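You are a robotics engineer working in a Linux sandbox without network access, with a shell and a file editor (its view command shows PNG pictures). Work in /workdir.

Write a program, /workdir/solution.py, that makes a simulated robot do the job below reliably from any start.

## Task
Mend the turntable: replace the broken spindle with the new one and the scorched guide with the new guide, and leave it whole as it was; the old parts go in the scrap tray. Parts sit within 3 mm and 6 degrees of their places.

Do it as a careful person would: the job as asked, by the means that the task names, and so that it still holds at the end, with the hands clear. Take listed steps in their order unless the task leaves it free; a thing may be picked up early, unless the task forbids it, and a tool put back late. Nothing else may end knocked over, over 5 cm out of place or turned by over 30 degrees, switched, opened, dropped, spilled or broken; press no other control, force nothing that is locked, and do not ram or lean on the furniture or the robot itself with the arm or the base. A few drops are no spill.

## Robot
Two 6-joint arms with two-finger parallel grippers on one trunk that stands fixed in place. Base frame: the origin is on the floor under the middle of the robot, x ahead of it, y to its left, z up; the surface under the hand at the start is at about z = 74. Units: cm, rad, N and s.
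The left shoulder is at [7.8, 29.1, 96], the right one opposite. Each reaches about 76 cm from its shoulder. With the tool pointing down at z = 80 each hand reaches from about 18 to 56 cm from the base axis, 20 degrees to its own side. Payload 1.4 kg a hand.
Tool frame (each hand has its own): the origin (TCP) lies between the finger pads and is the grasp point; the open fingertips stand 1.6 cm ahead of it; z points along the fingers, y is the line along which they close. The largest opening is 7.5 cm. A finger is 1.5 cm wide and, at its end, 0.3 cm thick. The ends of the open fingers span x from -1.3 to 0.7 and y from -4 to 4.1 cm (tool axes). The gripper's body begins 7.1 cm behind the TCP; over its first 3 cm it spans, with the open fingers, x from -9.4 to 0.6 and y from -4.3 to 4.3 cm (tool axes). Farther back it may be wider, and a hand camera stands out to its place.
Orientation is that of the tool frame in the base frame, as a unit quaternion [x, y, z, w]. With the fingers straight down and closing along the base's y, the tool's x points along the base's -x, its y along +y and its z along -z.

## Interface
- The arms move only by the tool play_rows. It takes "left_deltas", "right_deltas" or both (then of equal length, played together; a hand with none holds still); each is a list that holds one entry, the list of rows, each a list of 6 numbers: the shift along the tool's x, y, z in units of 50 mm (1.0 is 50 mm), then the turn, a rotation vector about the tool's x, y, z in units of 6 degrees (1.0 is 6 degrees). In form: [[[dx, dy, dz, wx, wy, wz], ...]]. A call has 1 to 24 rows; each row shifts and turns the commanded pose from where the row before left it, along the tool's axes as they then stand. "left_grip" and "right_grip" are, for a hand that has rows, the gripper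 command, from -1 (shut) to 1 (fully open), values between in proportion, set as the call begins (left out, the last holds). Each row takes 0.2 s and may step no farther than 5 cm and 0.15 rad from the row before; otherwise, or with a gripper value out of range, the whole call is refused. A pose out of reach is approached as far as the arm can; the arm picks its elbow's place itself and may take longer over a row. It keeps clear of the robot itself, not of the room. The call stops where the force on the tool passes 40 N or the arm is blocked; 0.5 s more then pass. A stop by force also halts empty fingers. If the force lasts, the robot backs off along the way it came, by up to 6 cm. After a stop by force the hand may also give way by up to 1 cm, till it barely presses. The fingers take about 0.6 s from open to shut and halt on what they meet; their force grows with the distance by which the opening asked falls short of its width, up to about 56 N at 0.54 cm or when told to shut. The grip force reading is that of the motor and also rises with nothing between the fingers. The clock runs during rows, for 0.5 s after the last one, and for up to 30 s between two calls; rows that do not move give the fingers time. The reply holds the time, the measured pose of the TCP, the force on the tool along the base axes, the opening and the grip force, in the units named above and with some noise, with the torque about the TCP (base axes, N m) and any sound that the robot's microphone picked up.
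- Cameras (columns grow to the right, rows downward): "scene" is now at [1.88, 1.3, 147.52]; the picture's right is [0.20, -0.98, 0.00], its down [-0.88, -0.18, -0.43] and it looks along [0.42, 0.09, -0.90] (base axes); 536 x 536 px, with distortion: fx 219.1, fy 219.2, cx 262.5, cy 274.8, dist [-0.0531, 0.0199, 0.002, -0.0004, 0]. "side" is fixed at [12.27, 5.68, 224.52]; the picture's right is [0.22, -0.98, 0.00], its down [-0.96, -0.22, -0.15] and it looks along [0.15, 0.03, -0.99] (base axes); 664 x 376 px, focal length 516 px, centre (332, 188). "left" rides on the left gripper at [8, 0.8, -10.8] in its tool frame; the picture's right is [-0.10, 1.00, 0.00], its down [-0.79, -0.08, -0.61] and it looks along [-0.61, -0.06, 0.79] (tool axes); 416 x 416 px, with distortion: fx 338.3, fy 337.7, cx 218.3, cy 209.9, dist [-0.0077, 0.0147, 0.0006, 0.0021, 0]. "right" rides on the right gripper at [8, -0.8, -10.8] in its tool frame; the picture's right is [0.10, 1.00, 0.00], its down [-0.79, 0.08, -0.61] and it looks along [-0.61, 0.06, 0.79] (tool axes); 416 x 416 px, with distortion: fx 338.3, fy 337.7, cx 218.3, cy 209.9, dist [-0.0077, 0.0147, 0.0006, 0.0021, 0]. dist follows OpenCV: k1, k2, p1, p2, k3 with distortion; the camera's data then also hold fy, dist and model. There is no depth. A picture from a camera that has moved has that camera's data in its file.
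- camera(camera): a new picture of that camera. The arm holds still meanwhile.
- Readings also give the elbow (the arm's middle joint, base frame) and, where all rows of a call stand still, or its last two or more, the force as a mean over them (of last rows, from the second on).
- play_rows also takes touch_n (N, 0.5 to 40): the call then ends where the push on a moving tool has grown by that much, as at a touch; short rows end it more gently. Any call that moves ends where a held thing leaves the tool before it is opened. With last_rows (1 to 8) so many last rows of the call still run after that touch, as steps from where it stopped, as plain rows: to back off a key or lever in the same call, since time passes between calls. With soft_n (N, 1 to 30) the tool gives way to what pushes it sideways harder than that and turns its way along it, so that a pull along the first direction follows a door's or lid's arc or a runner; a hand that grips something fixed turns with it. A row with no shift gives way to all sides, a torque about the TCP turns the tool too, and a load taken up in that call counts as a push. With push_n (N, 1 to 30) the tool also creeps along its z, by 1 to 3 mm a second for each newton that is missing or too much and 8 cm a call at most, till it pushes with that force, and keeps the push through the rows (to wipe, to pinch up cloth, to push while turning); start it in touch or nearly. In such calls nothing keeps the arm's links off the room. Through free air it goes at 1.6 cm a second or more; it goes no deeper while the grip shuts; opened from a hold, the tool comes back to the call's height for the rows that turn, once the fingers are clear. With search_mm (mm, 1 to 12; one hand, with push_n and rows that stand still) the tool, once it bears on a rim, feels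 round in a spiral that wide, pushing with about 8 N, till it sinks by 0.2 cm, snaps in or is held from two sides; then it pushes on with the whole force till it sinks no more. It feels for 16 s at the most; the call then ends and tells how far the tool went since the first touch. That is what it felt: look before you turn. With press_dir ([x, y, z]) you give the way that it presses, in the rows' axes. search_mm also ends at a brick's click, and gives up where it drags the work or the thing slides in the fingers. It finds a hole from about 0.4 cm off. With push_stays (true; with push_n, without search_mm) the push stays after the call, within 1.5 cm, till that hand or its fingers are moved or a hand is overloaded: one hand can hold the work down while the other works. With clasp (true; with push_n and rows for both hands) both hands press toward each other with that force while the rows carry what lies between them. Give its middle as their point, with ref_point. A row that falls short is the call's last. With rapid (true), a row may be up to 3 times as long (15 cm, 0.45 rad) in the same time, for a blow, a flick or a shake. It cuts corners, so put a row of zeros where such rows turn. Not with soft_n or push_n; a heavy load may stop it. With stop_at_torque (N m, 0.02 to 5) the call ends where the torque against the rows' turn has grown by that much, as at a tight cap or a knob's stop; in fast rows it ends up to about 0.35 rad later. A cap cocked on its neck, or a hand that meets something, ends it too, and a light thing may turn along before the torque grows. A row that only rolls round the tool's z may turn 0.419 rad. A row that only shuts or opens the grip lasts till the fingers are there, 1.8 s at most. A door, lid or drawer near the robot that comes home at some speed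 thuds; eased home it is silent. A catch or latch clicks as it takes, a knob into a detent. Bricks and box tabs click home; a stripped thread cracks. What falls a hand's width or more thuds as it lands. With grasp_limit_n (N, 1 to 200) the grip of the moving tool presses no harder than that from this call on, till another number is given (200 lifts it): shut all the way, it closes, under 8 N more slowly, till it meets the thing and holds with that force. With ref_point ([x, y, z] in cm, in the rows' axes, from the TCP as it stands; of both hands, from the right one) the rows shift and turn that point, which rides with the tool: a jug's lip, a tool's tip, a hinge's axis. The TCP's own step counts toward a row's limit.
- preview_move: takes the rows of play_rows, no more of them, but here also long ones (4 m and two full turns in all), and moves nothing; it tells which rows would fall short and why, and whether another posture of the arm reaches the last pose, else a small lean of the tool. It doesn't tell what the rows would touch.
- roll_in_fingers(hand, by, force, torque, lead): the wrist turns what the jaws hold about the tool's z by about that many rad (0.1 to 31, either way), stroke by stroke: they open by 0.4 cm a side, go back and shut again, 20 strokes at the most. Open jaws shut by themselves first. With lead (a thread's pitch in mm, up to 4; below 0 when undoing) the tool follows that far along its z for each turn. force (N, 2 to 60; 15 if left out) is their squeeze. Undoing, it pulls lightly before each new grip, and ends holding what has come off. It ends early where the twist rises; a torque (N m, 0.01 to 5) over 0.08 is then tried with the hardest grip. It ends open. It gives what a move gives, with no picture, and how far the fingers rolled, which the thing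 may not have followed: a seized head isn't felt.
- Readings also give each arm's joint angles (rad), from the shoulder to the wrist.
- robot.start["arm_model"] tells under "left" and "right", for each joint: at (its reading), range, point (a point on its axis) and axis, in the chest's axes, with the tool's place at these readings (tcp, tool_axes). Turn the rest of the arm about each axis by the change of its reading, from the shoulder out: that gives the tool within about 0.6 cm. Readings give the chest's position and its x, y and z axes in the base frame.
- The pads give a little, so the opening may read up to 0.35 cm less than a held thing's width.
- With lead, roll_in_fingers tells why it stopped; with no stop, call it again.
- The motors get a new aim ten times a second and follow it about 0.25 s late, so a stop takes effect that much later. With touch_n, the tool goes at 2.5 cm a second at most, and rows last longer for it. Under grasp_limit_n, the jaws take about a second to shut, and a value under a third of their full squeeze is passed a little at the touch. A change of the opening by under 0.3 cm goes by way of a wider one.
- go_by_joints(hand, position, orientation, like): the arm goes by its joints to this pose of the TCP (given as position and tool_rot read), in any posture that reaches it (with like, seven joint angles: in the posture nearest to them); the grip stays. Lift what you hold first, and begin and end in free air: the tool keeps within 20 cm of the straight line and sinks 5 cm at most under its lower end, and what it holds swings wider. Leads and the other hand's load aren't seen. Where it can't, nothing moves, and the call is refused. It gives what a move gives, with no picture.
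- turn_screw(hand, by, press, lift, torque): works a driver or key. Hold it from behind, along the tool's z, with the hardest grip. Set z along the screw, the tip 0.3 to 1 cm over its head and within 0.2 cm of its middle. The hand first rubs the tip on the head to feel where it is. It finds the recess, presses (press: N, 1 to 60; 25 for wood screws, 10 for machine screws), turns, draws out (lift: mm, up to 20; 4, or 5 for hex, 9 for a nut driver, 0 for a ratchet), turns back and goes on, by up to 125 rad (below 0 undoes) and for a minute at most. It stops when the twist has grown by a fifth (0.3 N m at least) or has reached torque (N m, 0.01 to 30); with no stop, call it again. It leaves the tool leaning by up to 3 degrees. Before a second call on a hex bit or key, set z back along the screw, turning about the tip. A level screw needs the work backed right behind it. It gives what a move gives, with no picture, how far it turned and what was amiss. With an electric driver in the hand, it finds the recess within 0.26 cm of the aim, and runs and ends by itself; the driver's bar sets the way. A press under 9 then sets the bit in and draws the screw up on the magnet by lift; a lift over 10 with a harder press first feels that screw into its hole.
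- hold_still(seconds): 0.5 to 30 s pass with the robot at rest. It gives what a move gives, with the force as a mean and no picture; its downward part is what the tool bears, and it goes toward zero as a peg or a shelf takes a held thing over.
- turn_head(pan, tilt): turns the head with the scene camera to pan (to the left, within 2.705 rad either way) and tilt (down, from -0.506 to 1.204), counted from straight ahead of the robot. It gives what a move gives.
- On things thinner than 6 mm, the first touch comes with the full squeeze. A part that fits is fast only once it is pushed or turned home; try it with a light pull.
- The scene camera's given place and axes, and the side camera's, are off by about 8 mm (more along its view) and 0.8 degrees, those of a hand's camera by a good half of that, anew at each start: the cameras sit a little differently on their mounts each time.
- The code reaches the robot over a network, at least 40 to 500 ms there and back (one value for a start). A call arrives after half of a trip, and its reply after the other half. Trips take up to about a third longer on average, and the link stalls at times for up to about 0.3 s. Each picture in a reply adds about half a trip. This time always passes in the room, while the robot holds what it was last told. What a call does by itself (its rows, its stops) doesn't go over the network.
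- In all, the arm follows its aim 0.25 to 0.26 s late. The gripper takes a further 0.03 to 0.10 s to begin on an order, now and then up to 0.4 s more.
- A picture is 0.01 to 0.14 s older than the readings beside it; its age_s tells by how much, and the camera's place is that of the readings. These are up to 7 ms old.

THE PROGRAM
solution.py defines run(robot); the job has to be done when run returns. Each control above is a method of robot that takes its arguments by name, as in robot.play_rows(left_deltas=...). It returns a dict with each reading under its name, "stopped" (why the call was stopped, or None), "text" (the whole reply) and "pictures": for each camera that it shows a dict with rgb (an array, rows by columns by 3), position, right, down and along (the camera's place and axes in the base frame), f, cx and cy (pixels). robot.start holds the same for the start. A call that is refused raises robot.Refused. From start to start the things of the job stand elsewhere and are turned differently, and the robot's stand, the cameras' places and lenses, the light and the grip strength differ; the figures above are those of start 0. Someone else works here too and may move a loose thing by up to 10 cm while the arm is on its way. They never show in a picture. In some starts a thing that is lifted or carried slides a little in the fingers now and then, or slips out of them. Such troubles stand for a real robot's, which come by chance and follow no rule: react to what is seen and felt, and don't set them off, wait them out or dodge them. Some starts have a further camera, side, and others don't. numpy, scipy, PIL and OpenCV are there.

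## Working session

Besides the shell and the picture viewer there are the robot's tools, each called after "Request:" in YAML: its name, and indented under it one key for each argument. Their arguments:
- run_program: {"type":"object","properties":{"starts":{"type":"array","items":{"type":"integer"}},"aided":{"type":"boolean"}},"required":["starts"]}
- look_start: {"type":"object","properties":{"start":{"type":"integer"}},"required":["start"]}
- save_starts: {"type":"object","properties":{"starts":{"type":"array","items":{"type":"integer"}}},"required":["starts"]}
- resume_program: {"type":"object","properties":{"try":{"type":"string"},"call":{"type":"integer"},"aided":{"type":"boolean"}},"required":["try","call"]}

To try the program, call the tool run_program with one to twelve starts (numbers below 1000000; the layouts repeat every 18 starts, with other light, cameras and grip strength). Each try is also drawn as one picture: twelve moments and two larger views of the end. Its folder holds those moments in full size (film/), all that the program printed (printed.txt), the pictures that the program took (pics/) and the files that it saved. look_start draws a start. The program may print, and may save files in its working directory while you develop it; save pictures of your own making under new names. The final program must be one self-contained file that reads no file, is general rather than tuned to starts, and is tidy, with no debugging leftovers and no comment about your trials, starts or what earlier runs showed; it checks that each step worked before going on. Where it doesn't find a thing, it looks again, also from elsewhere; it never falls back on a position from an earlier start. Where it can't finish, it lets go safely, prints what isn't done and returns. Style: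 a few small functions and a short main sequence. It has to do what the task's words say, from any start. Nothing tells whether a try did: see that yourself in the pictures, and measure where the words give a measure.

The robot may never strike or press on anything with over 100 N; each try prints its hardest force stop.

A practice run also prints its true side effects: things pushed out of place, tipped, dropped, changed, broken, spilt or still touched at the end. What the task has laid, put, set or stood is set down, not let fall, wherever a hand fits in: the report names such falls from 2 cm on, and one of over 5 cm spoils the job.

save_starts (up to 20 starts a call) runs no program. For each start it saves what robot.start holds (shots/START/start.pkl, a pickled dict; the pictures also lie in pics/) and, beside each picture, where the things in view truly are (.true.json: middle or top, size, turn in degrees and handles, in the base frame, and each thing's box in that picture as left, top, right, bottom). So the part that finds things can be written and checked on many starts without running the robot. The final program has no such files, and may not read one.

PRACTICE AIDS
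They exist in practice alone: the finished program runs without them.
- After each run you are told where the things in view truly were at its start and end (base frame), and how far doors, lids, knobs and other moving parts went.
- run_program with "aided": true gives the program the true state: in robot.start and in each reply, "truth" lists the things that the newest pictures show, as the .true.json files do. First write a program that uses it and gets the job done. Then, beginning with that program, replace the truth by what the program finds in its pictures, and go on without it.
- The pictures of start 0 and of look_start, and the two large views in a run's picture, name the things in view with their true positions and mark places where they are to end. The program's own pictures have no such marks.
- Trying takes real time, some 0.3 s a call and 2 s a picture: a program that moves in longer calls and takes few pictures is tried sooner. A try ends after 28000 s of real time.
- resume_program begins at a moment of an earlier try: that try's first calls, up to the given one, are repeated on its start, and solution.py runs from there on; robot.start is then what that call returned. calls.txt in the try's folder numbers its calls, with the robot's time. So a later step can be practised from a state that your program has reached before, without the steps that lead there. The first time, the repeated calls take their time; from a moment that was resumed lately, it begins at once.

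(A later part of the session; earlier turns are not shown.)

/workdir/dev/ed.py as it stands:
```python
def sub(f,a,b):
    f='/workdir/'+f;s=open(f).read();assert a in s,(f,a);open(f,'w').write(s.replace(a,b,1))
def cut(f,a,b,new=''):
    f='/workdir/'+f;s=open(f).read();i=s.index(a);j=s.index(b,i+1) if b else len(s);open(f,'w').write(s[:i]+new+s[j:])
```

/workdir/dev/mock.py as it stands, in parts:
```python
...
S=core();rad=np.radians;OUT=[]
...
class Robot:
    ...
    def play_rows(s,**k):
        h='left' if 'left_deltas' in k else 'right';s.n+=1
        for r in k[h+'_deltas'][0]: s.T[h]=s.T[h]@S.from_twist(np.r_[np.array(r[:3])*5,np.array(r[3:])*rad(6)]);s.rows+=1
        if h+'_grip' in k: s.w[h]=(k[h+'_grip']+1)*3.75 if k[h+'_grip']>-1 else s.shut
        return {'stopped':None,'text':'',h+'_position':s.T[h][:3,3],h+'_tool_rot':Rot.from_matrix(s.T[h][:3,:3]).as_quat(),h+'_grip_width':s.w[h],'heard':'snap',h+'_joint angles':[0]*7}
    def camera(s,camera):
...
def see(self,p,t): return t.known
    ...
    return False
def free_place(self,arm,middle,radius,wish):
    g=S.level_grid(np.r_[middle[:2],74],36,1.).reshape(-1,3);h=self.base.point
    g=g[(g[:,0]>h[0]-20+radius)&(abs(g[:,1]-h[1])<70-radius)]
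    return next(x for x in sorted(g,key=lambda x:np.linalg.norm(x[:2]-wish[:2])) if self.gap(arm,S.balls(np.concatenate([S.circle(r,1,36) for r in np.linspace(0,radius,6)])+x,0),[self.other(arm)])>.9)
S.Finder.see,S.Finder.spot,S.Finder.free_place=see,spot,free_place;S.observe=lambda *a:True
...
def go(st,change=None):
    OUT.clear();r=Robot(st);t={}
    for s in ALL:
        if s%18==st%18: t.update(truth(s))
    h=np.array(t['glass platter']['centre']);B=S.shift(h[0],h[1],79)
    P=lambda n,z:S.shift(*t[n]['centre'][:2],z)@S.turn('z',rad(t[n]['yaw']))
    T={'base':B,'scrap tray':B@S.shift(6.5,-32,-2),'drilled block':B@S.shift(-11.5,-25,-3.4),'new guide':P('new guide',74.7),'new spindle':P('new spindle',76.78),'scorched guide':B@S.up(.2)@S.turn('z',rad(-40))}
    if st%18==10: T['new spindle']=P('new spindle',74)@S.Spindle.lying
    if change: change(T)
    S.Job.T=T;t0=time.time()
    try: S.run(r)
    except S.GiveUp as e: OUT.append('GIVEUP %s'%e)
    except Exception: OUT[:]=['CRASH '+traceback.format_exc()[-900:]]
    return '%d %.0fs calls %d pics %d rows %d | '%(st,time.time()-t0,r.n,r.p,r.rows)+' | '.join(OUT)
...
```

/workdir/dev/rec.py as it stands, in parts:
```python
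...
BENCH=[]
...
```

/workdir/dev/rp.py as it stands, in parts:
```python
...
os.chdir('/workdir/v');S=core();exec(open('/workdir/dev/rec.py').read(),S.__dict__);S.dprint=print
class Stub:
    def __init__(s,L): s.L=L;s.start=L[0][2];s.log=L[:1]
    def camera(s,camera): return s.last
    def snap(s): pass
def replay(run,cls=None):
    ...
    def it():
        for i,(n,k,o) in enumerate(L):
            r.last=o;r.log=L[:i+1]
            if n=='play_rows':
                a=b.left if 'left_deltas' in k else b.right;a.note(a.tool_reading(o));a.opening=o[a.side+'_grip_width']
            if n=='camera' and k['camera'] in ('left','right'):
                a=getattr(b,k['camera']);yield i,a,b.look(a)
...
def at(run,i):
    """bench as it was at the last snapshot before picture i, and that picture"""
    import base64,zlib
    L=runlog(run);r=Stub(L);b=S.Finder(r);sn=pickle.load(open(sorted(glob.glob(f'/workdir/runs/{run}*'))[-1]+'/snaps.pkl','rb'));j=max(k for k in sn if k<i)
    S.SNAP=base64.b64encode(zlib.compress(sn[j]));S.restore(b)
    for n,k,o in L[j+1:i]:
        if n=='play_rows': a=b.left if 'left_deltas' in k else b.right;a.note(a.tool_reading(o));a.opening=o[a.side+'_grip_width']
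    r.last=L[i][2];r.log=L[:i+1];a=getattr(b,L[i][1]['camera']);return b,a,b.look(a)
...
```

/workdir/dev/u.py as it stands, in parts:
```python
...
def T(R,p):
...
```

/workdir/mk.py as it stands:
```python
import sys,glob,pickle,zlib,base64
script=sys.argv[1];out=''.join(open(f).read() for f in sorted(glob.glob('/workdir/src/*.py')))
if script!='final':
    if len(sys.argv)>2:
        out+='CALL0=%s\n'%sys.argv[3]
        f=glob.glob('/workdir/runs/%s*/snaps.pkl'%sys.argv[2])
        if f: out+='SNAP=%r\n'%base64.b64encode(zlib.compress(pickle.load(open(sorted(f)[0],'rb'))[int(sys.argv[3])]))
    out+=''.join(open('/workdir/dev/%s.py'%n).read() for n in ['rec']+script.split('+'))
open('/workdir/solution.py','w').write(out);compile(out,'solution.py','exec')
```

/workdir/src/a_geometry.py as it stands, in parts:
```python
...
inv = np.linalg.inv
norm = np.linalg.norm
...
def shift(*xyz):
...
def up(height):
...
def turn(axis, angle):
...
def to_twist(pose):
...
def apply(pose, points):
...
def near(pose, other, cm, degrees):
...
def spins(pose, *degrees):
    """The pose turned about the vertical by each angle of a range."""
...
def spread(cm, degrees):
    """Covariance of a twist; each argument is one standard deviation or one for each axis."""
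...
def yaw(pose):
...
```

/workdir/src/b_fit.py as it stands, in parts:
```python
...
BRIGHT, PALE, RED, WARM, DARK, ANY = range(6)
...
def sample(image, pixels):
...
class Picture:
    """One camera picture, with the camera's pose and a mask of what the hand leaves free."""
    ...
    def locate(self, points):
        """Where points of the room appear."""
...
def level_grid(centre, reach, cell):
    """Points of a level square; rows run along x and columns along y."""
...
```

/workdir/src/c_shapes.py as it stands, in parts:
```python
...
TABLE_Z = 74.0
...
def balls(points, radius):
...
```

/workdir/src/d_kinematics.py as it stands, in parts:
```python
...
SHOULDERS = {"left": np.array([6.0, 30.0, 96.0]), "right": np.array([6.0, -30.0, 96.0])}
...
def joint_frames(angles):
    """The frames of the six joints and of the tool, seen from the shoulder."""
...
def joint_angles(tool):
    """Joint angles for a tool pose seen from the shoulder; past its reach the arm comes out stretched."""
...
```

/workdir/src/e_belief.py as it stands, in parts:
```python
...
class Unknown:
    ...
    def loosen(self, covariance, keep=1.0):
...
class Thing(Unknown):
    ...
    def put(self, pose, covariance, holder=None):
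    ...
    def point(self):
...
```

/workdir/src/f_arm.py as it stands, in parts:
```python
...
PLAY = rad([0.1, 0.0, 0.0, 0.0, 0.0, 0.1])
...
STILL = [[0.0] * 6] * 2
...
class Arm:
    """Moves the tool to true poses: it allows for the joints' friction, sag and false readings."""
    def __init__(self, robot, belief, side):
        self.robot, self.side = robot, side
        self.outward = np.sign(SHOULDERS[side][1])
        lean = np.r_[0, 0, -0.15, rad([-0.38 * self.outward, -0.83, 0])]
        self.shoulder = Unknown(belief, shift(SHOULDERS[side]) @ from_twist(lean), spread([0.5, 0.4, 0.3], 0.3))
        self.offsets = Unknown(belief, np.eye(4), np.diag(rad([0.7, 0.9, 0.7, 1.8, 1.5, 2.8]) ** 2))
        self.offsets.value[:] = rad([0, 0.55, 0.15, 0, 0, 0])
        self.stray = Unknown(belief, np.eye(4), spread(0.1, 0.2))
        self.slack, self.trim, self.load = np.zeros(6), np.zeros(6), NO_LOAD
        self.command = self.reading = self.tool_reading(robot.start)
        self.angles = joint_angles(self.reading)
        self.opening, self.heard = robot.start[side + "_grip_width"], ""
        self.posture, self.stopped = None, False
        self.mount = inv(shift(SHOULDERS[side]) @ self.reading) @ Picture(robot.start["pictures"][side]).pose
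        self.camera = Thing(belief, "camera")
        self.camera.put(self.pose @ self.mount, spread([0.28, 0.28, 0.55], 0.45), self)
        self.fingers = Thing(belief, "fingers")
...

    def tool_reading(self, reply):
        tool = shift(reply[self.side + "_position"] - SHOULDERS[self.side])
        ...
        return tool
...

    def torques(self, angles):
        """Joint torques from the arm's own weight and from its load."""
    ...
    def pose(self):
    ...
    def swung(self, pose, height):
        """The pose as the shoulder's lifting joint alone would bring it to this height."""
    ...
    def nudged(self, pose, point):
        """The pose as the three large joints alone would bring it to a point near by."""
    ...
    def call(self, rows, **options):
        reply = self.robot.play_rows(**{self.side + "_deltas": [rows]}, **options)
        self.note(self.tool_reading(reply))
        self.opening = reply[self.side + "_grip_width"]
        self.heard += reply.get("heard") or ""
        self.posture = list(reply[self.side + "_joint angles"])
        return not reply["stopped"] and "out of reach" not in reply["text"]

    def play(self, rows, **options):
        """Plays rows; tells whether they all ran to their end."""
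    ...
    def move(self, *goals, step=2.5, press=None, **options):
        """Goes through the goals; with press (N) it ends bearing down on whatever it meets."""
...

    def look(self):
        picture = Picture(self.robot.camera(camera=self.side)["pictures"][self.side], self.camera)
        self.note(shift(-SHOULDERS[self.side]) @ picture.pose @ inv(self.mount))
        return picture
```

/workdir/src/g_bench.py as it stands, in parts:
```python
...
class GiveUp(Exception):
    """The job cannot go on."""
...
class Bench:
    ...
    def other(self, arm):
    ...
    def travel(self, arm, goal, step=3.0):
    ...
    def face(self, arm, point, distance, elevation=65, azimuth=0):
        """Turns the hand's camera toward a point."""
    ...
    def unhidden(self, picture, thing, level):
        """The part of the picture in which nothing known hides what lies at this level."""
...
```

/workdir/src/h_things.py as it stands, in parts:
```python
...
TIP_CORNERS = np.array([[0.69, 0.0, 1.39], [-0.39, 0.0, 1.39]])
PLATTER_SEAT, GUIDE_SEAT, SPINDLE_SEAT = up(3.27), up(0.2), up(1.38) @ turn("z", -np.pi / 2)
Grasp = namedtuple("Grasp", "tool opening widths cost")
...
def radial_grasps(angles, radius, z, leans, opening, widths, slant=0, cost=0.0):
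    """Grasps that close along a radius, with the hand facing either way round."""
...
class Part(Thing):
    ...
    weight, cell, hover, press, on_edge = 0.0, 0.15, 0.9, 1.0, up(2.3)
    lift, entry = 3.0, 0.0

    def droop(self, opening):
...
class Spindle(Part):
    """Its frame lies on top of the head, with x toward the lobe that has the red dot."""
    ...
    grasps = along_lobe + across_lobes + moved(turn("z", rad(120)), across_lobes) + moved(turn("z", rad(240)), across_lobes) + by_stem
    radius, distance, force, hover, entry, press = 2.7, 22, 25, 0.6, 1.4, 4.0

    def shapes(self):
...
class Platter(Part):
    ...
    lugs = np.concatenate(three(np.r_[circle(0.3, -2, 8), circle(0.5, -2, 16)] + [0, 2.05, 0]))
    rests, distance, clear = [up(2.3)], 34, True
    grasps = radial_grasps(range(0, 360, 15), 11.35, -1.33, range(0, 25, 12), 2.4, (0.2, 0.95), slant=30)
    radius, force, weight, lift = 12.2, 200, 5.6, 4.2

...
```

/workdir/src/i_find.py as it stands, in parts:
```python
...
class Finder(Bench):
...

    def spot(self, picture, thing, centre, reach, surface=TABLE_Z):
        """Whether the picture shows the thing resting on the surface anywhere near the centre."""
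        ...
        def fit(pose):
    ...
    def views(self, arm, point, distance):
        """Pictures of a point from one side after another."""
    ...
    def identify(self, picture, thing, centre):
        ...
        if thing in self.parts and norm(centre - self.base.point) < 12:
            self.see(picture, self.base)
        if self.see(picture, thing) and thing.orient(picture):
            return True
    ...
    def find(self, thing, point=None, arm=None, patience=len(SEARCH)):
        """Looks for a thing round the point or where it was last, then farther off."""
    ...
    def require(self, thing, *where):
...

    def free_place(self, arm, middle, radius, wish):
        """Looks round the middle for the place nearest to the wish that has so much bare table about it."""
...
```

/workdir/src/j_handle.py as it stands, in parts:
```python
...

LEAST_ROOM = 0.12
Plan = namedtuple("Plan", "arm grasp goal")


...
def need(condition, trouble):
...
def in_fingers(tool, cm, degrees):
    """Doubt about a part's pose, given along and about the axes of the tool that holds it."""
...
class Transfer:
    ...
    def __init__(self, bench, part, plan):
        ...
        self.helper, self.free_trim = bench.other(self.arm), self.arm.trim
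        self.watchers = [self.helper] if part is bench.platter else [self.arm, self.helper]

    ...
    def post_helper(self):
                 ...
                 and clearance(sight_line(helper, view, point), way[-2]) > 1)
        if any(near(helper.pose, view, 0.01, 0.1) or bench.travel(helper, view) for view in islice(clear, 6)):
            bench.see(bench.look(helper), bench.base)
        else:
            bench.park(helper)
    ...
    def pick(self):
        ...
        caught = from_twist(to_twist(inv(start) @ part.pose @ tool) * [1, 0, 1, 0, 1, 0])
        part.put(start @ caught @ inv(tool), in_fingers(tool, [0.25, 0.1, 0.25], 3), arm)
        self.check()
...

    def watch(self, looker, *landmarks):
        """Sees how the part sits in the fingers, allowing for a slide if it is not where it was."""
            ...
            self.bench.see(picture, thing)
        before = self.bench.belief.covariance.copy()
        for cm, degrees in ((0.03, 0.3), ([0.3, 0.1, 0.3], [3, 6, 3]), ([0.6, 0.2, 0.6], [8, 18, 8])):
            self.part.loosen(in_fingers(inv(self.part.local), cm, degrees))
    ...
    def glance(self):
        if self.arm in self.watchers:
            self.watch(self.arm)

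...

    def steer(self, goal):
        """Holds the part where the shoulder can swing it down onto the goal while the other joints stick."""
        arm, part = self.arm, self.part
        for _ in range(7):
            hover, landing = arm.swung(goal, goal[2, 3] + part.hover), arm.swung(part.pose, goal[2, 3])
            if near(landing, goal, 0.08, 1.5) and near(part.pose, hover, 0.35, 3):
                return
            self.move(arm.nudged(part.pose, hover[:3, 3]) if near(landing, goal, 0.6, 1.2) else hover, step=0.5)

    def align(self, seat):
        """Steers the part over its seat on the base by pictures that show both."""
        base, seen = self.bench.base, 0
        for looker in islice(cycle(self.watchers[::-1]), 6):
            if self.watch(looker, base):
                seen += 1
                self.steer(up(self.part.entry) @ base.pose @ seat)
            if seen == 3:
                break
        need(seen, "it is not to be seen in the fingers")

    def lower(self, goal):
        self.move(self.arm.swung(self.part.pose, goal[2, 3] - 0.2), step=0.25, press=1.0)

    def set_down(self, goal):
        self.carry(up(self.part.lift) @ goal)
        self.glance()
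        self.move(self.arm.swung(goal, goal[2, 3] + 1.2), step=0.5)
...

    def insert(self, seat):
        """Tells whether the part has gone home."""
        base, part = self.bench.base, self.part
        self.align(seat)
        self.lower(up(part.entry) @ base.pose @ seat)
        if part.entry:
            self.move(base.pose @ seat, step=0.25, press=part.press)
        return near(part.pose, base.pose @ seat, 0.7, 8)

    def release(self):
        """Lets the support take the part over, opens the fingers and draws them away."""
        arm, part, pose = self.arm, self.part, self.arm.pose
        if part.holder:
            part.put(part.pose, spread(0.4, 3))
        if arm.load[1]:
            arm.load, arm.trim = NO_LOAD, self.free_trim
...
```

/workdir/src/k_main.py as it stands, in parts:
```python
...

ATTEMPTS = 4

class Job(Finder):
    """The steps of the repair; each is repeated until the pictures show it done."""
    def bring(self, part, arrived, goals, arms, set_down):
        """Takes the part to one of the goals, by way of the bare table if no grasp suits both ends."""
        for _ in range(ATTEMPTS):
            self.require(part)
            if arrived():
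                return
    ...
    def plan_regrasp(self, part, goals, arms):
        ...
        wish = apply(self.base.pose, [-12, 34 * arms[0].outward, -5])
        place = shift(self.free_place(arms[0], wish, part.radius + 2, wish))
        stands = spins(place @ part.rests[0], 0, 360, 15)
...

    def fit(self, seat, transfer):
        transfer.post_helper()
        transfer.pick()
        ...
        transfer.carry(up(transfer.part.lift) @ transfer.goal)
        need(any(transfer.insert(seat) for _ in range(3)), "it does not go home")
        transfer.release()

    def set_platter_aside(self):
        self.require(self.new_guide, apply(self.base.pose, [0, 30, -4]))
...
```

```bash
cd /workdir/dev && cat > e.py <<'E'
from ed import *
f='src/f_arm.py'
sub(f,'''        self.command = self.reading = self.tool_reading(robot.start)
        self.angles = joint_angles(self.reading)
        self.opening, self.heard = robot.start[side + "_grip_width"], ""
        self.posture, self.stopped = None, False
        self.mount = inv(shift(SHOULDERS[side]) @ self.reading) @ Picture(robot.start["pictures"][side]).pose
''','''        self.read(robot.start)
        self.command, self.stopped = joint_frames(self.angles)[-1], False
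        self.mount = inv(shift(SHOULDERS[side]) @ self.command) @ Picture(robot.start["pictures"][side]).pose
''')
cut(f,'    def tool_reading','    def torques','''    def read(self, reply):
        self.posture, self.opening = list(reply[self.side + "_joint angles"]), reply[self.side + "_grip_width"]
        swing, lift, _, elbow, pitch, bend, roll = self.posture
        self.angles = np.array([swing, lift, elbow, pitch, bend - np.pi / 2, roll])
        self.angles[[0, 4, 5]] *= -self.outward

    def note(self, reply):
        before = self.angles
        self.read(reply)
        keep = np.exp(-norm(self.angles - before) / 0.8)
        self.stray.loosen((1 - keep ** 2) * spread(0.1, 0.2), keep)
        self.slack = np.clip(self.slack + before - self.angles, -PLAY, PLAY)

''')
cut(f,'        self.note(self.tool_reading(reply))','        return not reply["stopped"]','        self.note(reply)\n')
sub(f,'self.note(self.tool_reading(reply))','self.note(reply)')
cut(f,'    def look(self):',None,'''    def look(self):
        self.play(STILL[:1])
        self.stray.loosen(spread(0.05, 0.05))
        return Picture(self.robot.camera(camera=self.side)["pictures"][self.side], self.camera)

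''')
f='dev/rp.py'
sub(f,"a=b.left if 'left_deltas' in k else b.right;a.note(a.tool_reading(o));a.opening=o[a.side+'_grip_width']","b.left.note(o);b.right.note(o)")
sub(f,"a=b.left if 'left_deltas' in k else b.right;a.note(a.tool_reading(o));a.opening=o[a.side+'_grip_width']","b.left.note(o);b.right.note(o)")
sub(f,"for n,k,o in L[j+1:i]:","for n,k,o in L[j:i]:")
sub(f,"class Stub:","S.Arm.play=lambda *a,**k:True\nclass Stub:")
f='dev/mock.py'
sub(f,"h+'_joint angles':[0]*7}","h+'_joint angles':np.insert(S.joint_angles(S.shift(-S.SHOULDERS[h])@s.T[h])*([-1,1,1,1,-1,-1] if h=='left' else 1)+[0,0,0,0,np.pi/2,0],2,0)}")
E
python e.py; grep -n "heard\|\.reading" ../src/*.py; cat > t.py <<'E'
from rp import *
HUB={3:(43,3),4:(48,-7),5:(33,-2),8:(38,-7)}
for run,i in (('036_start4',250),('036_start3',198),('036_start5',289),('036_start8',205)):
    S.BENCH.clear();b,a,p=at(run,i);r=a.robot;L=r.L
    b.see(p,b.base);b.see(p,b.new_spindle);b.see(p,b.new_guide)
    j=max(j for j,(n,k,o) in enumerate(L) if n=='camera');a.note(L[j-1][2]);r.last=L[j][2];r.log=L[:j+1];b.left.note(L[j-1][2])
    a.stray.loosen(S.spread(.07,.07));p=b.look(a);b.platter.put(b.base.pose@S.PLATTER_SEAT,S.spread(.4,3))
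    b.see(p,b.new_spindle);b.see(p,b.platter);b.new_guide.loosen(S.spread([.4,.4,.1],[.1,.1,5]));b.see(p,b.new_guide)
E
python t.py | cut -c1-150
```

```text
   pic 250 r base OK* 0.94/119 chi 0 [47.39 -7.14 79.03] yaw 0.4 tilt 0.1  
   pic 250 r new spindle OK 0.69/78 chi 1 [47.53 -7.13 80.5 ] yaw -90.0 tilt 1.0 rel [0.15 0.01 1.47] TRUE [48.0, -7.2, 79.0] -91.0 0
   pic 250 r new guide OK 0.97/145 chi 0 [47.54 -7.04 79.38] yaw 79.8 tilt 0.4 rel [0.15 0.1  0.35] TRUE [48.1, -6.9, 79.2] -40.0 0
   pic 277 r new spindle OK 0.65/74 chi 5 [47.52 -7.12 80.52] yaw -89.9 tilt 1.3 rel [0.13 0.02 1.49] TRUE [48.0, -7.2, 79.0] -91.0 0
   pic 277 r glass platter OK 1.00/102 chi 0 [47.38 -7.22 82.26] yaw 0.4 tilt 0.8 rel [-0.   -0.08  3.23] TRUE [48.0, -7.1, 81.1] -97.0 0
   pic 277 r new guide OK 0.79/116 chi 4 [47.55 -6.96 79.56] yaw 79.8 tilt 0.4 rel [0.17 0.18 0.53] TRUE [48.1, -6.9, 79.2] -40.0 0
   pic 198 r base OK* 0.98/121 chi 1 [42.49  3.17 79.  ] yaw 0.3 tilt 0.1  
   pic 198 r new spindle OK 0.73/80 chi 0 [42.54  3.22 80.56] yaw -89.1 tilt 0.1 rel [0.06 0.06 1.57] TRUE [43.0, 2.8, 79.0] -89.0 0
   pic 198 r new guide OK 0.99/142 chi 1 [42.63  3.22 79.4 ] yaw 80.3 tilt 0.4 rel [0.15 0.05 0.41] TRUE [43.2, 3.0, 79.2] -40.0 0
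   pic 244 r new spindle OK 0.80/89 chi 2 [42.54  3.25 80.53] yaw -89.2 tilt 0.3 rel [0.06 0.09 1.54] TRUE [43.0, 2.8, 79.0] -89.0 0
   pic 244 r glass platter OK 1.00/96 chi 0 [42.45  3.12 82.24] yaw 0.3 tilt 0.8 rel [-0.03 -0.05  3.24] TRUE [43.0, 2.9, 81.1] -89.0 0
   pic 244 r new guide OK 0.83/116 chi 4 [42.63  3.36 79.57] yaw 79.8 tilt 0.5 rel [0.15 0.19 0.57] TRUE [43.1, 3.2, 79.2] -40.0 0
   pic 289 r base OK* 0.93/111 chi 2 [32.6  -2.28 79.03] yaw 0.3 tilt 0.0  
   pic 289 r new spindle OK 0.87/91 chi 1 [32.73 -2.14 80.32] yaw -89.7 tilt 0.5 rel [0.13 0.14 1.29] TRUE [33.0, -2.2, 79.0] -90.0 0
   pic 289 r new guide OK 0.98/139 chi 1 [32.56 -2.28 79.33] yaw 80.6 tilt 0.4 rel [-0.04  0.01  0.3 ] TRUE [33.0, -2.0, 79.2] -39.0 0
   pic 314 r new spindle OK 0.77/81 chi 2 [32.75 -2.12 80.28] yaw -89.6 tilt 0.6 rel [0.15 0.16 1.25] TRUE [33.0, -2.2, 79.0] -90.0 0
   pic 314 r glass platter OK 0.95/82 chi 0 [32.54 -2.25 82.24] yaw 0.3 tilt 1.2 rel [-0.07  0.05  3.21] TRUE [32.9, -2.1, 81.1] -88.0 0
   pic 314 r new guide OK 0.81/111 chi 4 [32.58 -2.23 79.49] yaw 80.7 tilt 0.6 rel [-0.02  0.07  0.46] TRUE [32.9, -2.0, 79.2] -40.0 0
   pic 205 r base OK* 0.93/111 chi 1 [37.67 -7.47 79.03] yaw -0.2 tilt 0.1  
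   pic 205 r new spindle OK 0.79/88 chi 1 [37.79 -7.45 80.49] yaw -90.5 tilt 0.9 rel [0.12 0.03 1.46] TRUE [38.0, -7.2, 79.0] -90.0 0
   pic 205 r new guide OK 0.99/134 chi 0 [37.74 -7.45 79.38] yaw 81.4 tilt 0.5 rel [0.07 0.02 0.35] TRUE [38.0, -7.0, 79.2] -38.0 0
   pic 231 r new spindle OK 0.79/88 chi 4 [37.8  -7.43 80.47] yaw -90.5 tilt 0.9 rel [0.13 0.04 1.44] TRUE [38.0, -7.2, 79.0] -90.0 0
   pic 231 r glass platter OK 0.99/84 chi 0 [37.63 -7.58 82.28] yaw -0.2 tilt 1.0 rel [-0.04 -0.12  3.25] TRUE [37.8, -7.2, 81.1] -90.0 0
   pic 231 r new guide OK 0.83/115 chi 3 [37.74 -7.45 79.54] yaw 81.4 tilt 0.4 rel [0.07 0.02 0.51] TRUE [38.0, -7.0, 79.2] -38.0 0
```

```bash
cd /workdir/dev && cat ../src/a_geometry.py | sed -n 1,200p | grep -A8 "def near\|def spread\|def tilt\|def spins" && cat > e.py <<'E'
from ed import *
f='src/h_things.py'
sub(f,'up(3.27), up(0.2), up(1.38) @','up(3.27), up(0.35), up(1.45) @')
sub(f,'''    lift, entry = 3.0, 0.0
''','''    lift, entry, foot = 3.0, 0.0, np.eye(4)
    watchers = ("holder", "helper")
''')
sub(f,'''25, 0.6, 1.4, 4.0
''','''25, 0.6, 1.3, 4.0
    foot, watchers = up(-2.65), ("holder",)
''')
sub(f,'radial_grasps(range(0, 360, 15), 11.35','radial_grasps(range(0, 360, 20), 11.35')
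sub(f,'radius, force, weight, lift = 12.2, 200, 5.6, 4.2','radius, force, weight, lift, watchers = 12.2, 200, 5.6, 4.2, ("helper",)')
f='src/j_handle.py'
sub(f,'[self.helper] if part is bench.platter else [self.arm, self.helper]','[self.arm if role == "holder" else self.helper for role in part.watchers]')
sub(f,'''        if any(near(helper.pose, view, 0.01, 0.1) or bench.travel(helper, view) for view in islice(clear, 6)):
            bench.see(bench.look(helper), bench.base)
''','''        posted = (near(helper.pose, view, 0.01, 0.1) or bench.travel(helper, view) for view in islice(clear, 6))
        if helper in self.watchers and any(posted):
            bench.see_hub(bench.look(helper))
''')
sub(f,'in_fingers(tool, [0.25, 0.1, 0.25], 3)','in_fingers(tool, [0.3, 0.1, 0.25], [3, 3, 1.3 if part.weight else 3])')
cut(f,'    def watch','        before = self.bench','''    def watch(self, picture):
        """Sees how the part sits in the fingers, allowing for a slide if it is not where it was."""
''')
sub(f,'((0.03, 0.3), ([0.3, 0.1, 0.3], [3, 6, 3]), ([0.6, 0.2, 0.6], [8, 18, 8]))','SLIDES')
sub(f,'LEAST_ROOM = 0.12\n','LEAST_ROOM = 0.12\nSLIDES = (([0.05, 0.03, 0.05], [0.3, 0.6, 0.15]), ([0.3, 0.1, 0.3], [3, 6, 1]), ([0.6, 0.2, 0.6], [8, 18, 5]))\n')
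sub(f,'self.watch(self.arm)','self.watch(self.bench.look(self.arm))')
cut(f,'    def steer','    def lower','''    def steer(self, goal):
        """Holds the part where the shoulder can swing it down onto the goal while the other joints stick."""
        arm, part, goal = self.arm, self.part, goal @ self.part.foot
        for _ in range(8):
            foot = part.pose @ part.foot
            hover, landing = arm.swung(goal, goal[2, 3] + part.hover), arm.swung(foot, goal[2, 3])
            if near(landing, goal, 0.07, 1.5) and near(foot, hover, 0.35, 3):
                return
            pose = (arm.nudged(foot, hover[:3, 3]) if near(landing, goal, 0.6, 1.4) else hover) @ inv(part.foot)
            need(arm.room(pose @ inv(part.local)) > 0.02, "it sits askew in the fingers")
            self.move(pose, step=0.5)

    def align(self, seat):
        """Steers the part over its seat on the base by pictures that show both."""
        bench, seen = self.bench, 0
        for looker in islice(cycle(self.watchers[::-1]), 6):
            picture = bench.look(looker)
            bench.see_hub(picture)
            if self.watch(picture):
                seen += 1
                self.steer(up(self.part.entry) @ bench.base.pose @ seat)
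            if seen == 3:
                break
        need(seen, "it is not to be seen in the fingers")

''')
cut(f,'    def insert','    def release','''    def insert(self, seat):
        """Tells whether the part has gone home; if not, it is lifted off again."""
        arm, part = self.arm, self.part
        self.align(seat)
        home = self.bench.base.pose @ seat
        self.lower(up(part.entry) @ home)
        if part.entry and part.point[2] < home[2, 3] + part.entry:
            self.move(arm.nudged(part.pose @ part.foot, (home @ part.foot)[:3, 3]) @ inv(part.foot),
                      step=0.25, press=part.press)
        if near(part.pose, home, 0.5 if part.entry else 0.7, 8):
            return True
        self.move(arm.nudged(part.pose, np.r_[part.point[:2], home[2, 3] + part.entry + part.hover]), step=0.25)
        return False

''')
f='src/i_find.py'
sub(f,'''    def spot(self''','''    def see_hub(self, picture):
        """Ties the picture to the base, and to the new spindle on it, which also shows through the platter."""
        spindle = self.new_spindle
        marks = [self.base, spindle] if not spindle.holder and norm(spindle.point - self.base.point) < 2 else [self.base]
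        return any([self.see(picture, mark) for mark in marks])

    def spot(self''')
sub(f,'            self.see(picture, self.base)\n','            self.see_hub(picture)\n')
cut(f,'    def free_place',None,'''    def free_place(self, arm, part, middle, wish):
        """Looks round the middle for the place nearest to the wish where the table is bare and the part has room."""
        grid = level_grid(np.r_[middle[:2], TABLE_Z], 36, 1.0)
        own = norm((grid - part.point)[..., :2], axis=2) < part.radius + 1
        bare, room, wood = np.zeros(own.shape, np.uint8), np.zeros(own.shape), None
        for x, y in ((0, 0), (-8, 12), (10, 12), (16, -4), (-10, -4), (2, 20)):
            if (room > 1.8).sum() <= 10 and self.face(arm, middle + [x, y * arm.outward, 0], 48, 60):
                picture = self.look(arm)
                pixels = picture.locate(grid)
                seen = sample(self.unhidden(picture, part, TABLE_Z), pixels) > 0.99
                red, green, blue = cv2.split(np.log(sample(picture.channels[ANY], pixels) + 0.05))
                tint = np.dstack([red - blue, red - green, green / 3])
                wood = np.median(tint[seen & (norm(grid - middle, axis=2) < 15)], 0) if wood is None else wood
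                bare[seen & (own | (norm(tint - wood, axis=2) < 0.2))] = 1
                room = cv2.distanceTransform(np.pad(bare, 1), cv2.DIST_L2, 5)[1:-1, 1:-1] - part.radius
        if room.max() <= 0:
            raise GiveUp(f"there is no room on the table for the {part.name}")
        places = grid[room >= min(1.8, room.max())]
        return places[norm(places[:, :2] - wish[:2], axis=1).argmin()]
''')
f='src/k_main.py'
sub(f,'ATTEMPTS = 4','LEEWAYS = (0.15, 0.15, 0.18, 0.2, 0.22, 0.24, 0.26, 0.26, 0.26, 0.26)')
sub(f,'''        for _ in range(ATTEMPTS):
            self.require(part)
            if arrived():''','''        for leeway in LEEWAYS:
            self.require(part)
            if arrived(leeway):''')
sub(f,'self.free_place(arms[0], wish, part.radius + 2, wish)','self.free_place(arms[0], part, wish, wish)')
sub(f,'for _ in range(3)), "it does','for _ in range(6)), "it does')
cut(f,'    def set_platter_aside',None,'''    def seated(self, part, leeway):
        offsets = (inv(self.base.pose @ seat) @ part.pose for seat in part.seats)
        return any(norm(offset[:2, 3]) < leeway and near(offset, np.eye(4), 0.45, 4) for offset in offsets)

    def install(self, part, arms, arrived=None):
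        def goals():
            return [self.base.pose @ seat for seat in part.seats]

        self.bring(part, arrived or partial(self.seated, part), goals, arms, self.fit)

    def scrap(self, part):
        def arrived(_):
            self.require(self.tray)
            return (np.abs(apply(inv(self.tray.pose) @ part.pose, part.balls[:, :3])) < [11.3, 12.3, 3]).all()

        def goals():
            return spins(self.tray.pose @ up(-2.6) @ part.rests[0], 0, 360, 15)

        self.bring(part, arrived, goals, [self.right, self.left], self.lay)

    def set_platter_aside(self):
        platter, guide = self.platter, self.new_guide

        def arrived(_):
            return platter.point[2] < TABLE_Z + 3 and norm(platter.point - guide.point) > platter.radius + 6

        def goals():
            place = self.free_place(self.left, platter, apply(self.base.pose, [0, 48, -5]), [38, 45])
            return spins(shift(place) @ platter.rests[0], 0, 360, 10)

        self.require(guide, guide.point if guide.known else apply(self.base.pose, [0, 30, -4]))
        self.bring(platter, arrived, goals, [self.left], self.lay)

    def find_old_guide(self):
        """The new guide is to be turned as the old one is."""
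        base, guide = self.base, self.old_guide
        if not any(self.see_hub(picture) and self.spot(picture, guide, base.point, 1.0, base.point[2] - 0.4)
                   for picture in self.views(self.right, base.point, 30)):
            self.require(guide)
        self.new_guide.seats = spins(GUIDE_SEAT @ turn("z", yaw(inv(base.pose) @ guide.pose)), 0, 360, 120)

    def replace_spindle(self):
        self.scrap(self.old_spindle)
        self.require(self.new_spindle, apply(self.base.pose, [-14, -27, -3]))
        self.install(self.new_spindle, [self.right, self.left])

    def replace_guide(self):
        self.scrap(self.old_guide)
        self.put_guide_in()

    def put_guide_in(self):
        self.set_platter_aside()
        self.install(self.new_guide, [self.left, self.right])

    def guide_has_stayed(self):
        self.new_guide.loosen(spread([0.4, 0.4, 0.2], [0.1, 0.1, 4]))
        self.require(self.new_guide)
        return self.seated(self.new_guide, 0.24)

    def put_platter_back(self):
        """The platter may push the guide aside; then both are put in anew."""
        def arrived(leeway):
            on_base = self.platter.point[2] > self.base.point[2]
            return self.seated(self.platter, leeway + 0.02) or on_base and not self.guide_has_stayed()

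        for _ in range(4):
            self.install(self.platter, [self.left, self.right], arrived)
            if self.guide_has_stayed() and self.seated(self.platter, 0.3):
                return
            self.put_guide_in()
        raise GiveUp("the platter keeps pushing the guide aside")


def run(robot):
    job = Job(robot)
    for step in (job.survey, job.set_platter_aside, job.find_old_guide, job.replace_spindle, job.replace_guide, job.put_platter_back):
        step()
''')
sub(f,'''    def fit(self, seat, transfer):
''','''    def fit(self, transfer):
        seat = min(transfer.part.seats, key=lambda seat: norm(to_twist(inv(transfer.goal) @ self.base.pose @ seat)))
''')
f='src/h_things.py'
sub(f,'foot, watchers = up(-2.65), ("holder",)','foot, watchers, seats = up(-2.65), ("holder",), [SPINDLE_SEAT]')
sub(f,'rests, distance, clear = [up(2.3)], 34, True','rests, seats, distance, clear = [up(2.3)], [PLATTER_SEAT], 34, True')
sub('src/f_arm.py','        self.heard += reply.get("heard") or ""\n','') if 'self.heard' in open('/workdir/src/f_arm.py').read() else None
E
python e.py && python mock.py
```

```text
def near(pose, other, cm, degrees):
    error = to_twist(inv(pose) @ other)
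    return norm(error[:3]) < cm and norm(error[3:]) < rad(degrees)


def spins(pose, *degrees):
    """The pose turned about the vertical by each angle of a range."""
    return [shift(pose[:3, 3]) @ turn("z", rad(angle)) @ shift(-pose[:3, 3]) @ pose for angle in range(*degrees)]


def adjoint(pose):
    """Maps a small twist in the pose's own frame to the frame in which the pose is given."""
    rotation = pose[:3, :3]
    return np.block([[rotation, np.cross(pose[:3, 3], rotation.T).T], [np.zeros((3, 3)), rotation]])
--
def spread(cm, degrees):
    """Covariance of a twist; each argument is one standard deviation or one for each axis."""
    return np.diag(np.r_[np.ones(3) * cm, np.ones(3) * rad(degrees)] ** 2)


def wrap(angle, period=2 * np.pi):
    return (angle + period / 2) % period - period / 2


--
def tilt(pose):
    return np.arccos(np.clip(pose[2, 2], -1, 1))


def yaw(pose):
    return np.arctan2(pose[1, 0] - pose[0, 1], pose[0, 0] + pose[1, 1])


def levelled(pose):
1 2s calls 29 pics 13 rows 274 | CRASH Traceback (most recent call last):
  File "/workdir/dev/mock.py", line 48, in go
    try: S.run(r)
         ~~~~~^^^
  File "/workdir/src/k_main.py", line 141, in run
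    step()
    ~~~~^^
  File "/workdir/src/k_main.py", line 96, in set_platter_aside
    self.bring(platter, arrived, goals, [self.left], self.lay)
    ~~~~~~~~~~^^^^^^^^^^^^^^^^^^^^^^^^^^^^^^^^^^^^^^^^^^^^^^^^
  File "/workdir/src/k_main.py", line 17, in bring
    poses = goals()
  File "/workdir/src/k_main.py", line 92, in goals
    place = self.free_place(self.left, platter, apply(self.base.pose, [0, 48, -5]), [38, 45])
  File "/workdir/dev/mock.py", line 27, in free_place
    g=S.level_grid(np.r_[middle[:2],74],36,1.).reshape(-1,3);h=self.base.point
                         ~~~~~~^^^^
TypeError: 'Platter' object is not subscriptable
```

```bash
cd /workdir/dev && cat > e.py <<'E'
from ed import *
sub('dev/mock.py','def free_place(self,arm,middle,radius,wish):\n','def free_place(self,arm,part,middle,wish):\n    radius=part.radius+1.8\n')
sub('dev/mock.py','[self.other(arm)])>.9)','[self.other(arm),part])>.9)')
sub('dev/mock.py',"S.up(.2)","S.up(.35)")
sub('dev/mock.py',"T['new spindle']=P('new spindle',74)@S.Spindle.lying","T['new spindle']=S.shift(29.61,-14.31,75.95);T['new spindle'][:3,:3]=Rot.from_matrix([[-.11,.54,-.84],[-.9,-.41,-.15],[-.42,.73,.53]]).as_matrix()")
f='src/k_main.py'
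sub(f,'''        self.require(self.new_guide)
        return self.seated''','''        return self.find(self.new_guide, patience=1) and self.seated''')
sub(f,'''        self.require(guide, guide.point if guide.known else apply(self.base.pose, [0, 30, -4]))
''','''        if guide.known:
            self.find(guide, patience=1)
        else:
            self.require(guide, apply(self.base.pose, [0, 30, -4]))
''')
E
python e.py && python mock.py; cd .. && python mk.py z0
```

```text
1 13s calls 174 pics 58 rows 1433 | gp:l o2 0.61/32 0.94/32 | bs:r o6 0.54/24 1.10/24 | ns:r o6 0.37/24 0.34/24 | sg:r o2 0.54/12 1.03/12 | ng:l o2 0.93/12 0.91/12 | gp:l o2 0.94/32 0.61/32
2 12s calls 174 pics 58 rows 1387 | gp:l o2 0.56/32 0.68/32 | bs:r o6 0.54/24 0.78/24 | ns:r o6 0.63/24 0.54/24 | sg:r o2 0.57/12 0.91/12 | ng:l o2 1.06/12 0.74/12 | gp:l o2 0.68/32 0.56/32
3 13s calls 173 pics 58 rows 1382 | gp:l o2 0.68/32 0.69/32 | bs:r o6 0.62/18 1.09/18 | ns:r o6 0.63/18 0.62/18 | sg:r o2 0.58/12 1.04/12 | ng:l o2 0.52/12 0.56/12 | gp:l o2 0.69/32 0.68/32
4 10s calls 169 pics 58 rows 1255 | gp:l o2 0.93/32 1.00/32 | bs:r o6 0.59/12 0.50/12 | ns:r o6 0.62/12 0.59/12 | sg:r o2 0.54/12 0.81/12 | ng:l o2 1.02/24 0.63/24 | gp:l o2 1.00/32 0.93/32
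5 12s calls 174 pics 58 rows 1321 | gp:l o2 0.58/32 0.99/32 | bs:r o6 0.88/12 0.99/12 | ns:r o6 0.51/12 0.29/12 | sg:r o2 0.82/12 0.88/12 | ng:l o2 0.62/12 0.89/12 | gp:l o2 0.99/32 0.58/32
6 12s calls 178 pics 58 rows 1432 | gp:l o2 0.96/32 0.60/32 | bs:r o6 0.71/12 0.92/12 | ns:r o6 0.46/0 0.46/0 | sg:r o2 0.58/12 1.03/12 | ng:l o2 0.99/12 0.76/12 | gp:l o2 0.60/32 0.96/32
7 13s calls 182 pics 58 rows 1499 | gp:l o2 0.60/32 0.52/32 | bs:r o6 0.49/30 1.14/30 | ns:r o6 0.48/36 0.40/36 | sg:r o2 0.52/24 1.06/24 | ng:l o2 0.53/12 0.82/12 | gp:l o2 0.52/32 0.60/32
8 11s calls 173 pics 58 rows 1400 | gp:l o2 0.65/32 0.49/32 | bs:r o6 0.90/12 1.02/12 | ns:r o6 0.38/12 0.90/12 | sg:r o2 0.85/12 1.12/12 | ng:l o2 1.09/12 0.74/12 | gp:l o2 0.49/32 0.65/32
9 10s calls 170 pics 58 rows 1277 | gp:l o2 0.82/32 0.99/32 | bs:r o6 0.80/12 0.86/12 | ns:r o6 0.70/12 0.80/12 | sg:r o2 0.75/12 1.00/12 | ng:l o2 1.10/12 0.64/12 | gp:l o2 0.99/32 0.82/32
10 13s calls 176 pics 58 rows 1428 | gp:l o2 0.55/32 0.73/32 | bs:r o6 0.62/42 0.85/42 | ns:l o7 0.64/46 0.15/12 | sg:r o2 0.54/36 1.14/36 | ng:l o2 0.83/12 0.87/12 | gp:l o2 0.73/32 0.55/32
11 12s calls 174 pics 58 rows 1398 | gp:l o2 0.85/32 0.59/32 | bs:r o6 0.59/24 1.05/24 | ns:r o6 0.59/24 0.59/24 | sg:r o2 0.55/12 1.03/12 | ng:l o2 0.52/12 0.78/12 | gp:l o2 0.60/32 0.85/32
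12 10s calls 169 pics 58 rows 1270 | gp:l o2 0.93/32 0.96/32 | bs:r o6 0.59/12 0.50/12 | ns:r o6 0.54/12 0.59/12 | sg:r o2 0.54/12 0.81/12 | ng:l o2 0.97/24 0.63/24 | gp:l o2 0.96/32 0.93/32
13 10s calls 174 pics 58 rows 1363 | gp:l o2 0.61/32 0.53/32 | bs:r o6 0.59/24 1.05/24 | ns:r o6 0.51/24 0.46/24 | sg:r o2 0.55/12 1.03/12 | ng:l o2 0.63/12 0.72/12 | gp:l o2 0.53/32 0.61/32
14 11s calls 176 pics 58 rows 1408 | gp:l o2 0.50/32 0.88/32 | bs:r o6 0.62/18 1.09/18 | ns:l o6 0.49/18 0.34/18 | sg:r o2 0.58/12 1.04/12 | ng:l o2 0.52/12 0.66/12 | gp:l o2 0.88/32 0.50/32
15 10s calls 173 pics 58 rows 1369 | gp:l o2 0.68/32 0.84/32 | bs:r o6 0.54/24 0.78/24 | ns:r o6 0.30/18 0.25/18 | sg:r o2 0.57/12 0.91/12 | ng:l o2 0.74/12 0.74/12 | gp:l o2 0.84/32 0.68/32
16 12s calls 178 pics 58 rows 1473 | gp:l o2 0.61/32 0.86/32 | bs:r o6 0.54/24 1.10/24 | ns:l o6 0.64/24 0.94/24 | sg:r o2 0.54/12 1.03/12 | ng:l o2 1.06/12 0.91/12 | gp:l o2 0.86/32 0.61/32
17 43s calls 178 pics 58 rows 1464 | gp:l o2 0.60/32 0.81/32 | bs:r o6 0.49/30 1.14/30 | ns:l o6 0.69/12 0.87/12 | sg:r o2 0.52/24 1.06/24 | ng:l o2 1.04/12 0.96/12 | gp:l o2 0.80/32 0.60/32
18 10s calls 175 pics 58 rows 1388 | gp:l o2 0.72/32 0.54/32 | bs:r o6 0.58/18 1.11/18 | ns:r o7 0.55/24 0.41/24 | sg:r o2 0.60/12 0.96/12 | ng:l o2 0.93/12 0.98/12 | gp:l o2 0.54/32 0.72/32
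```

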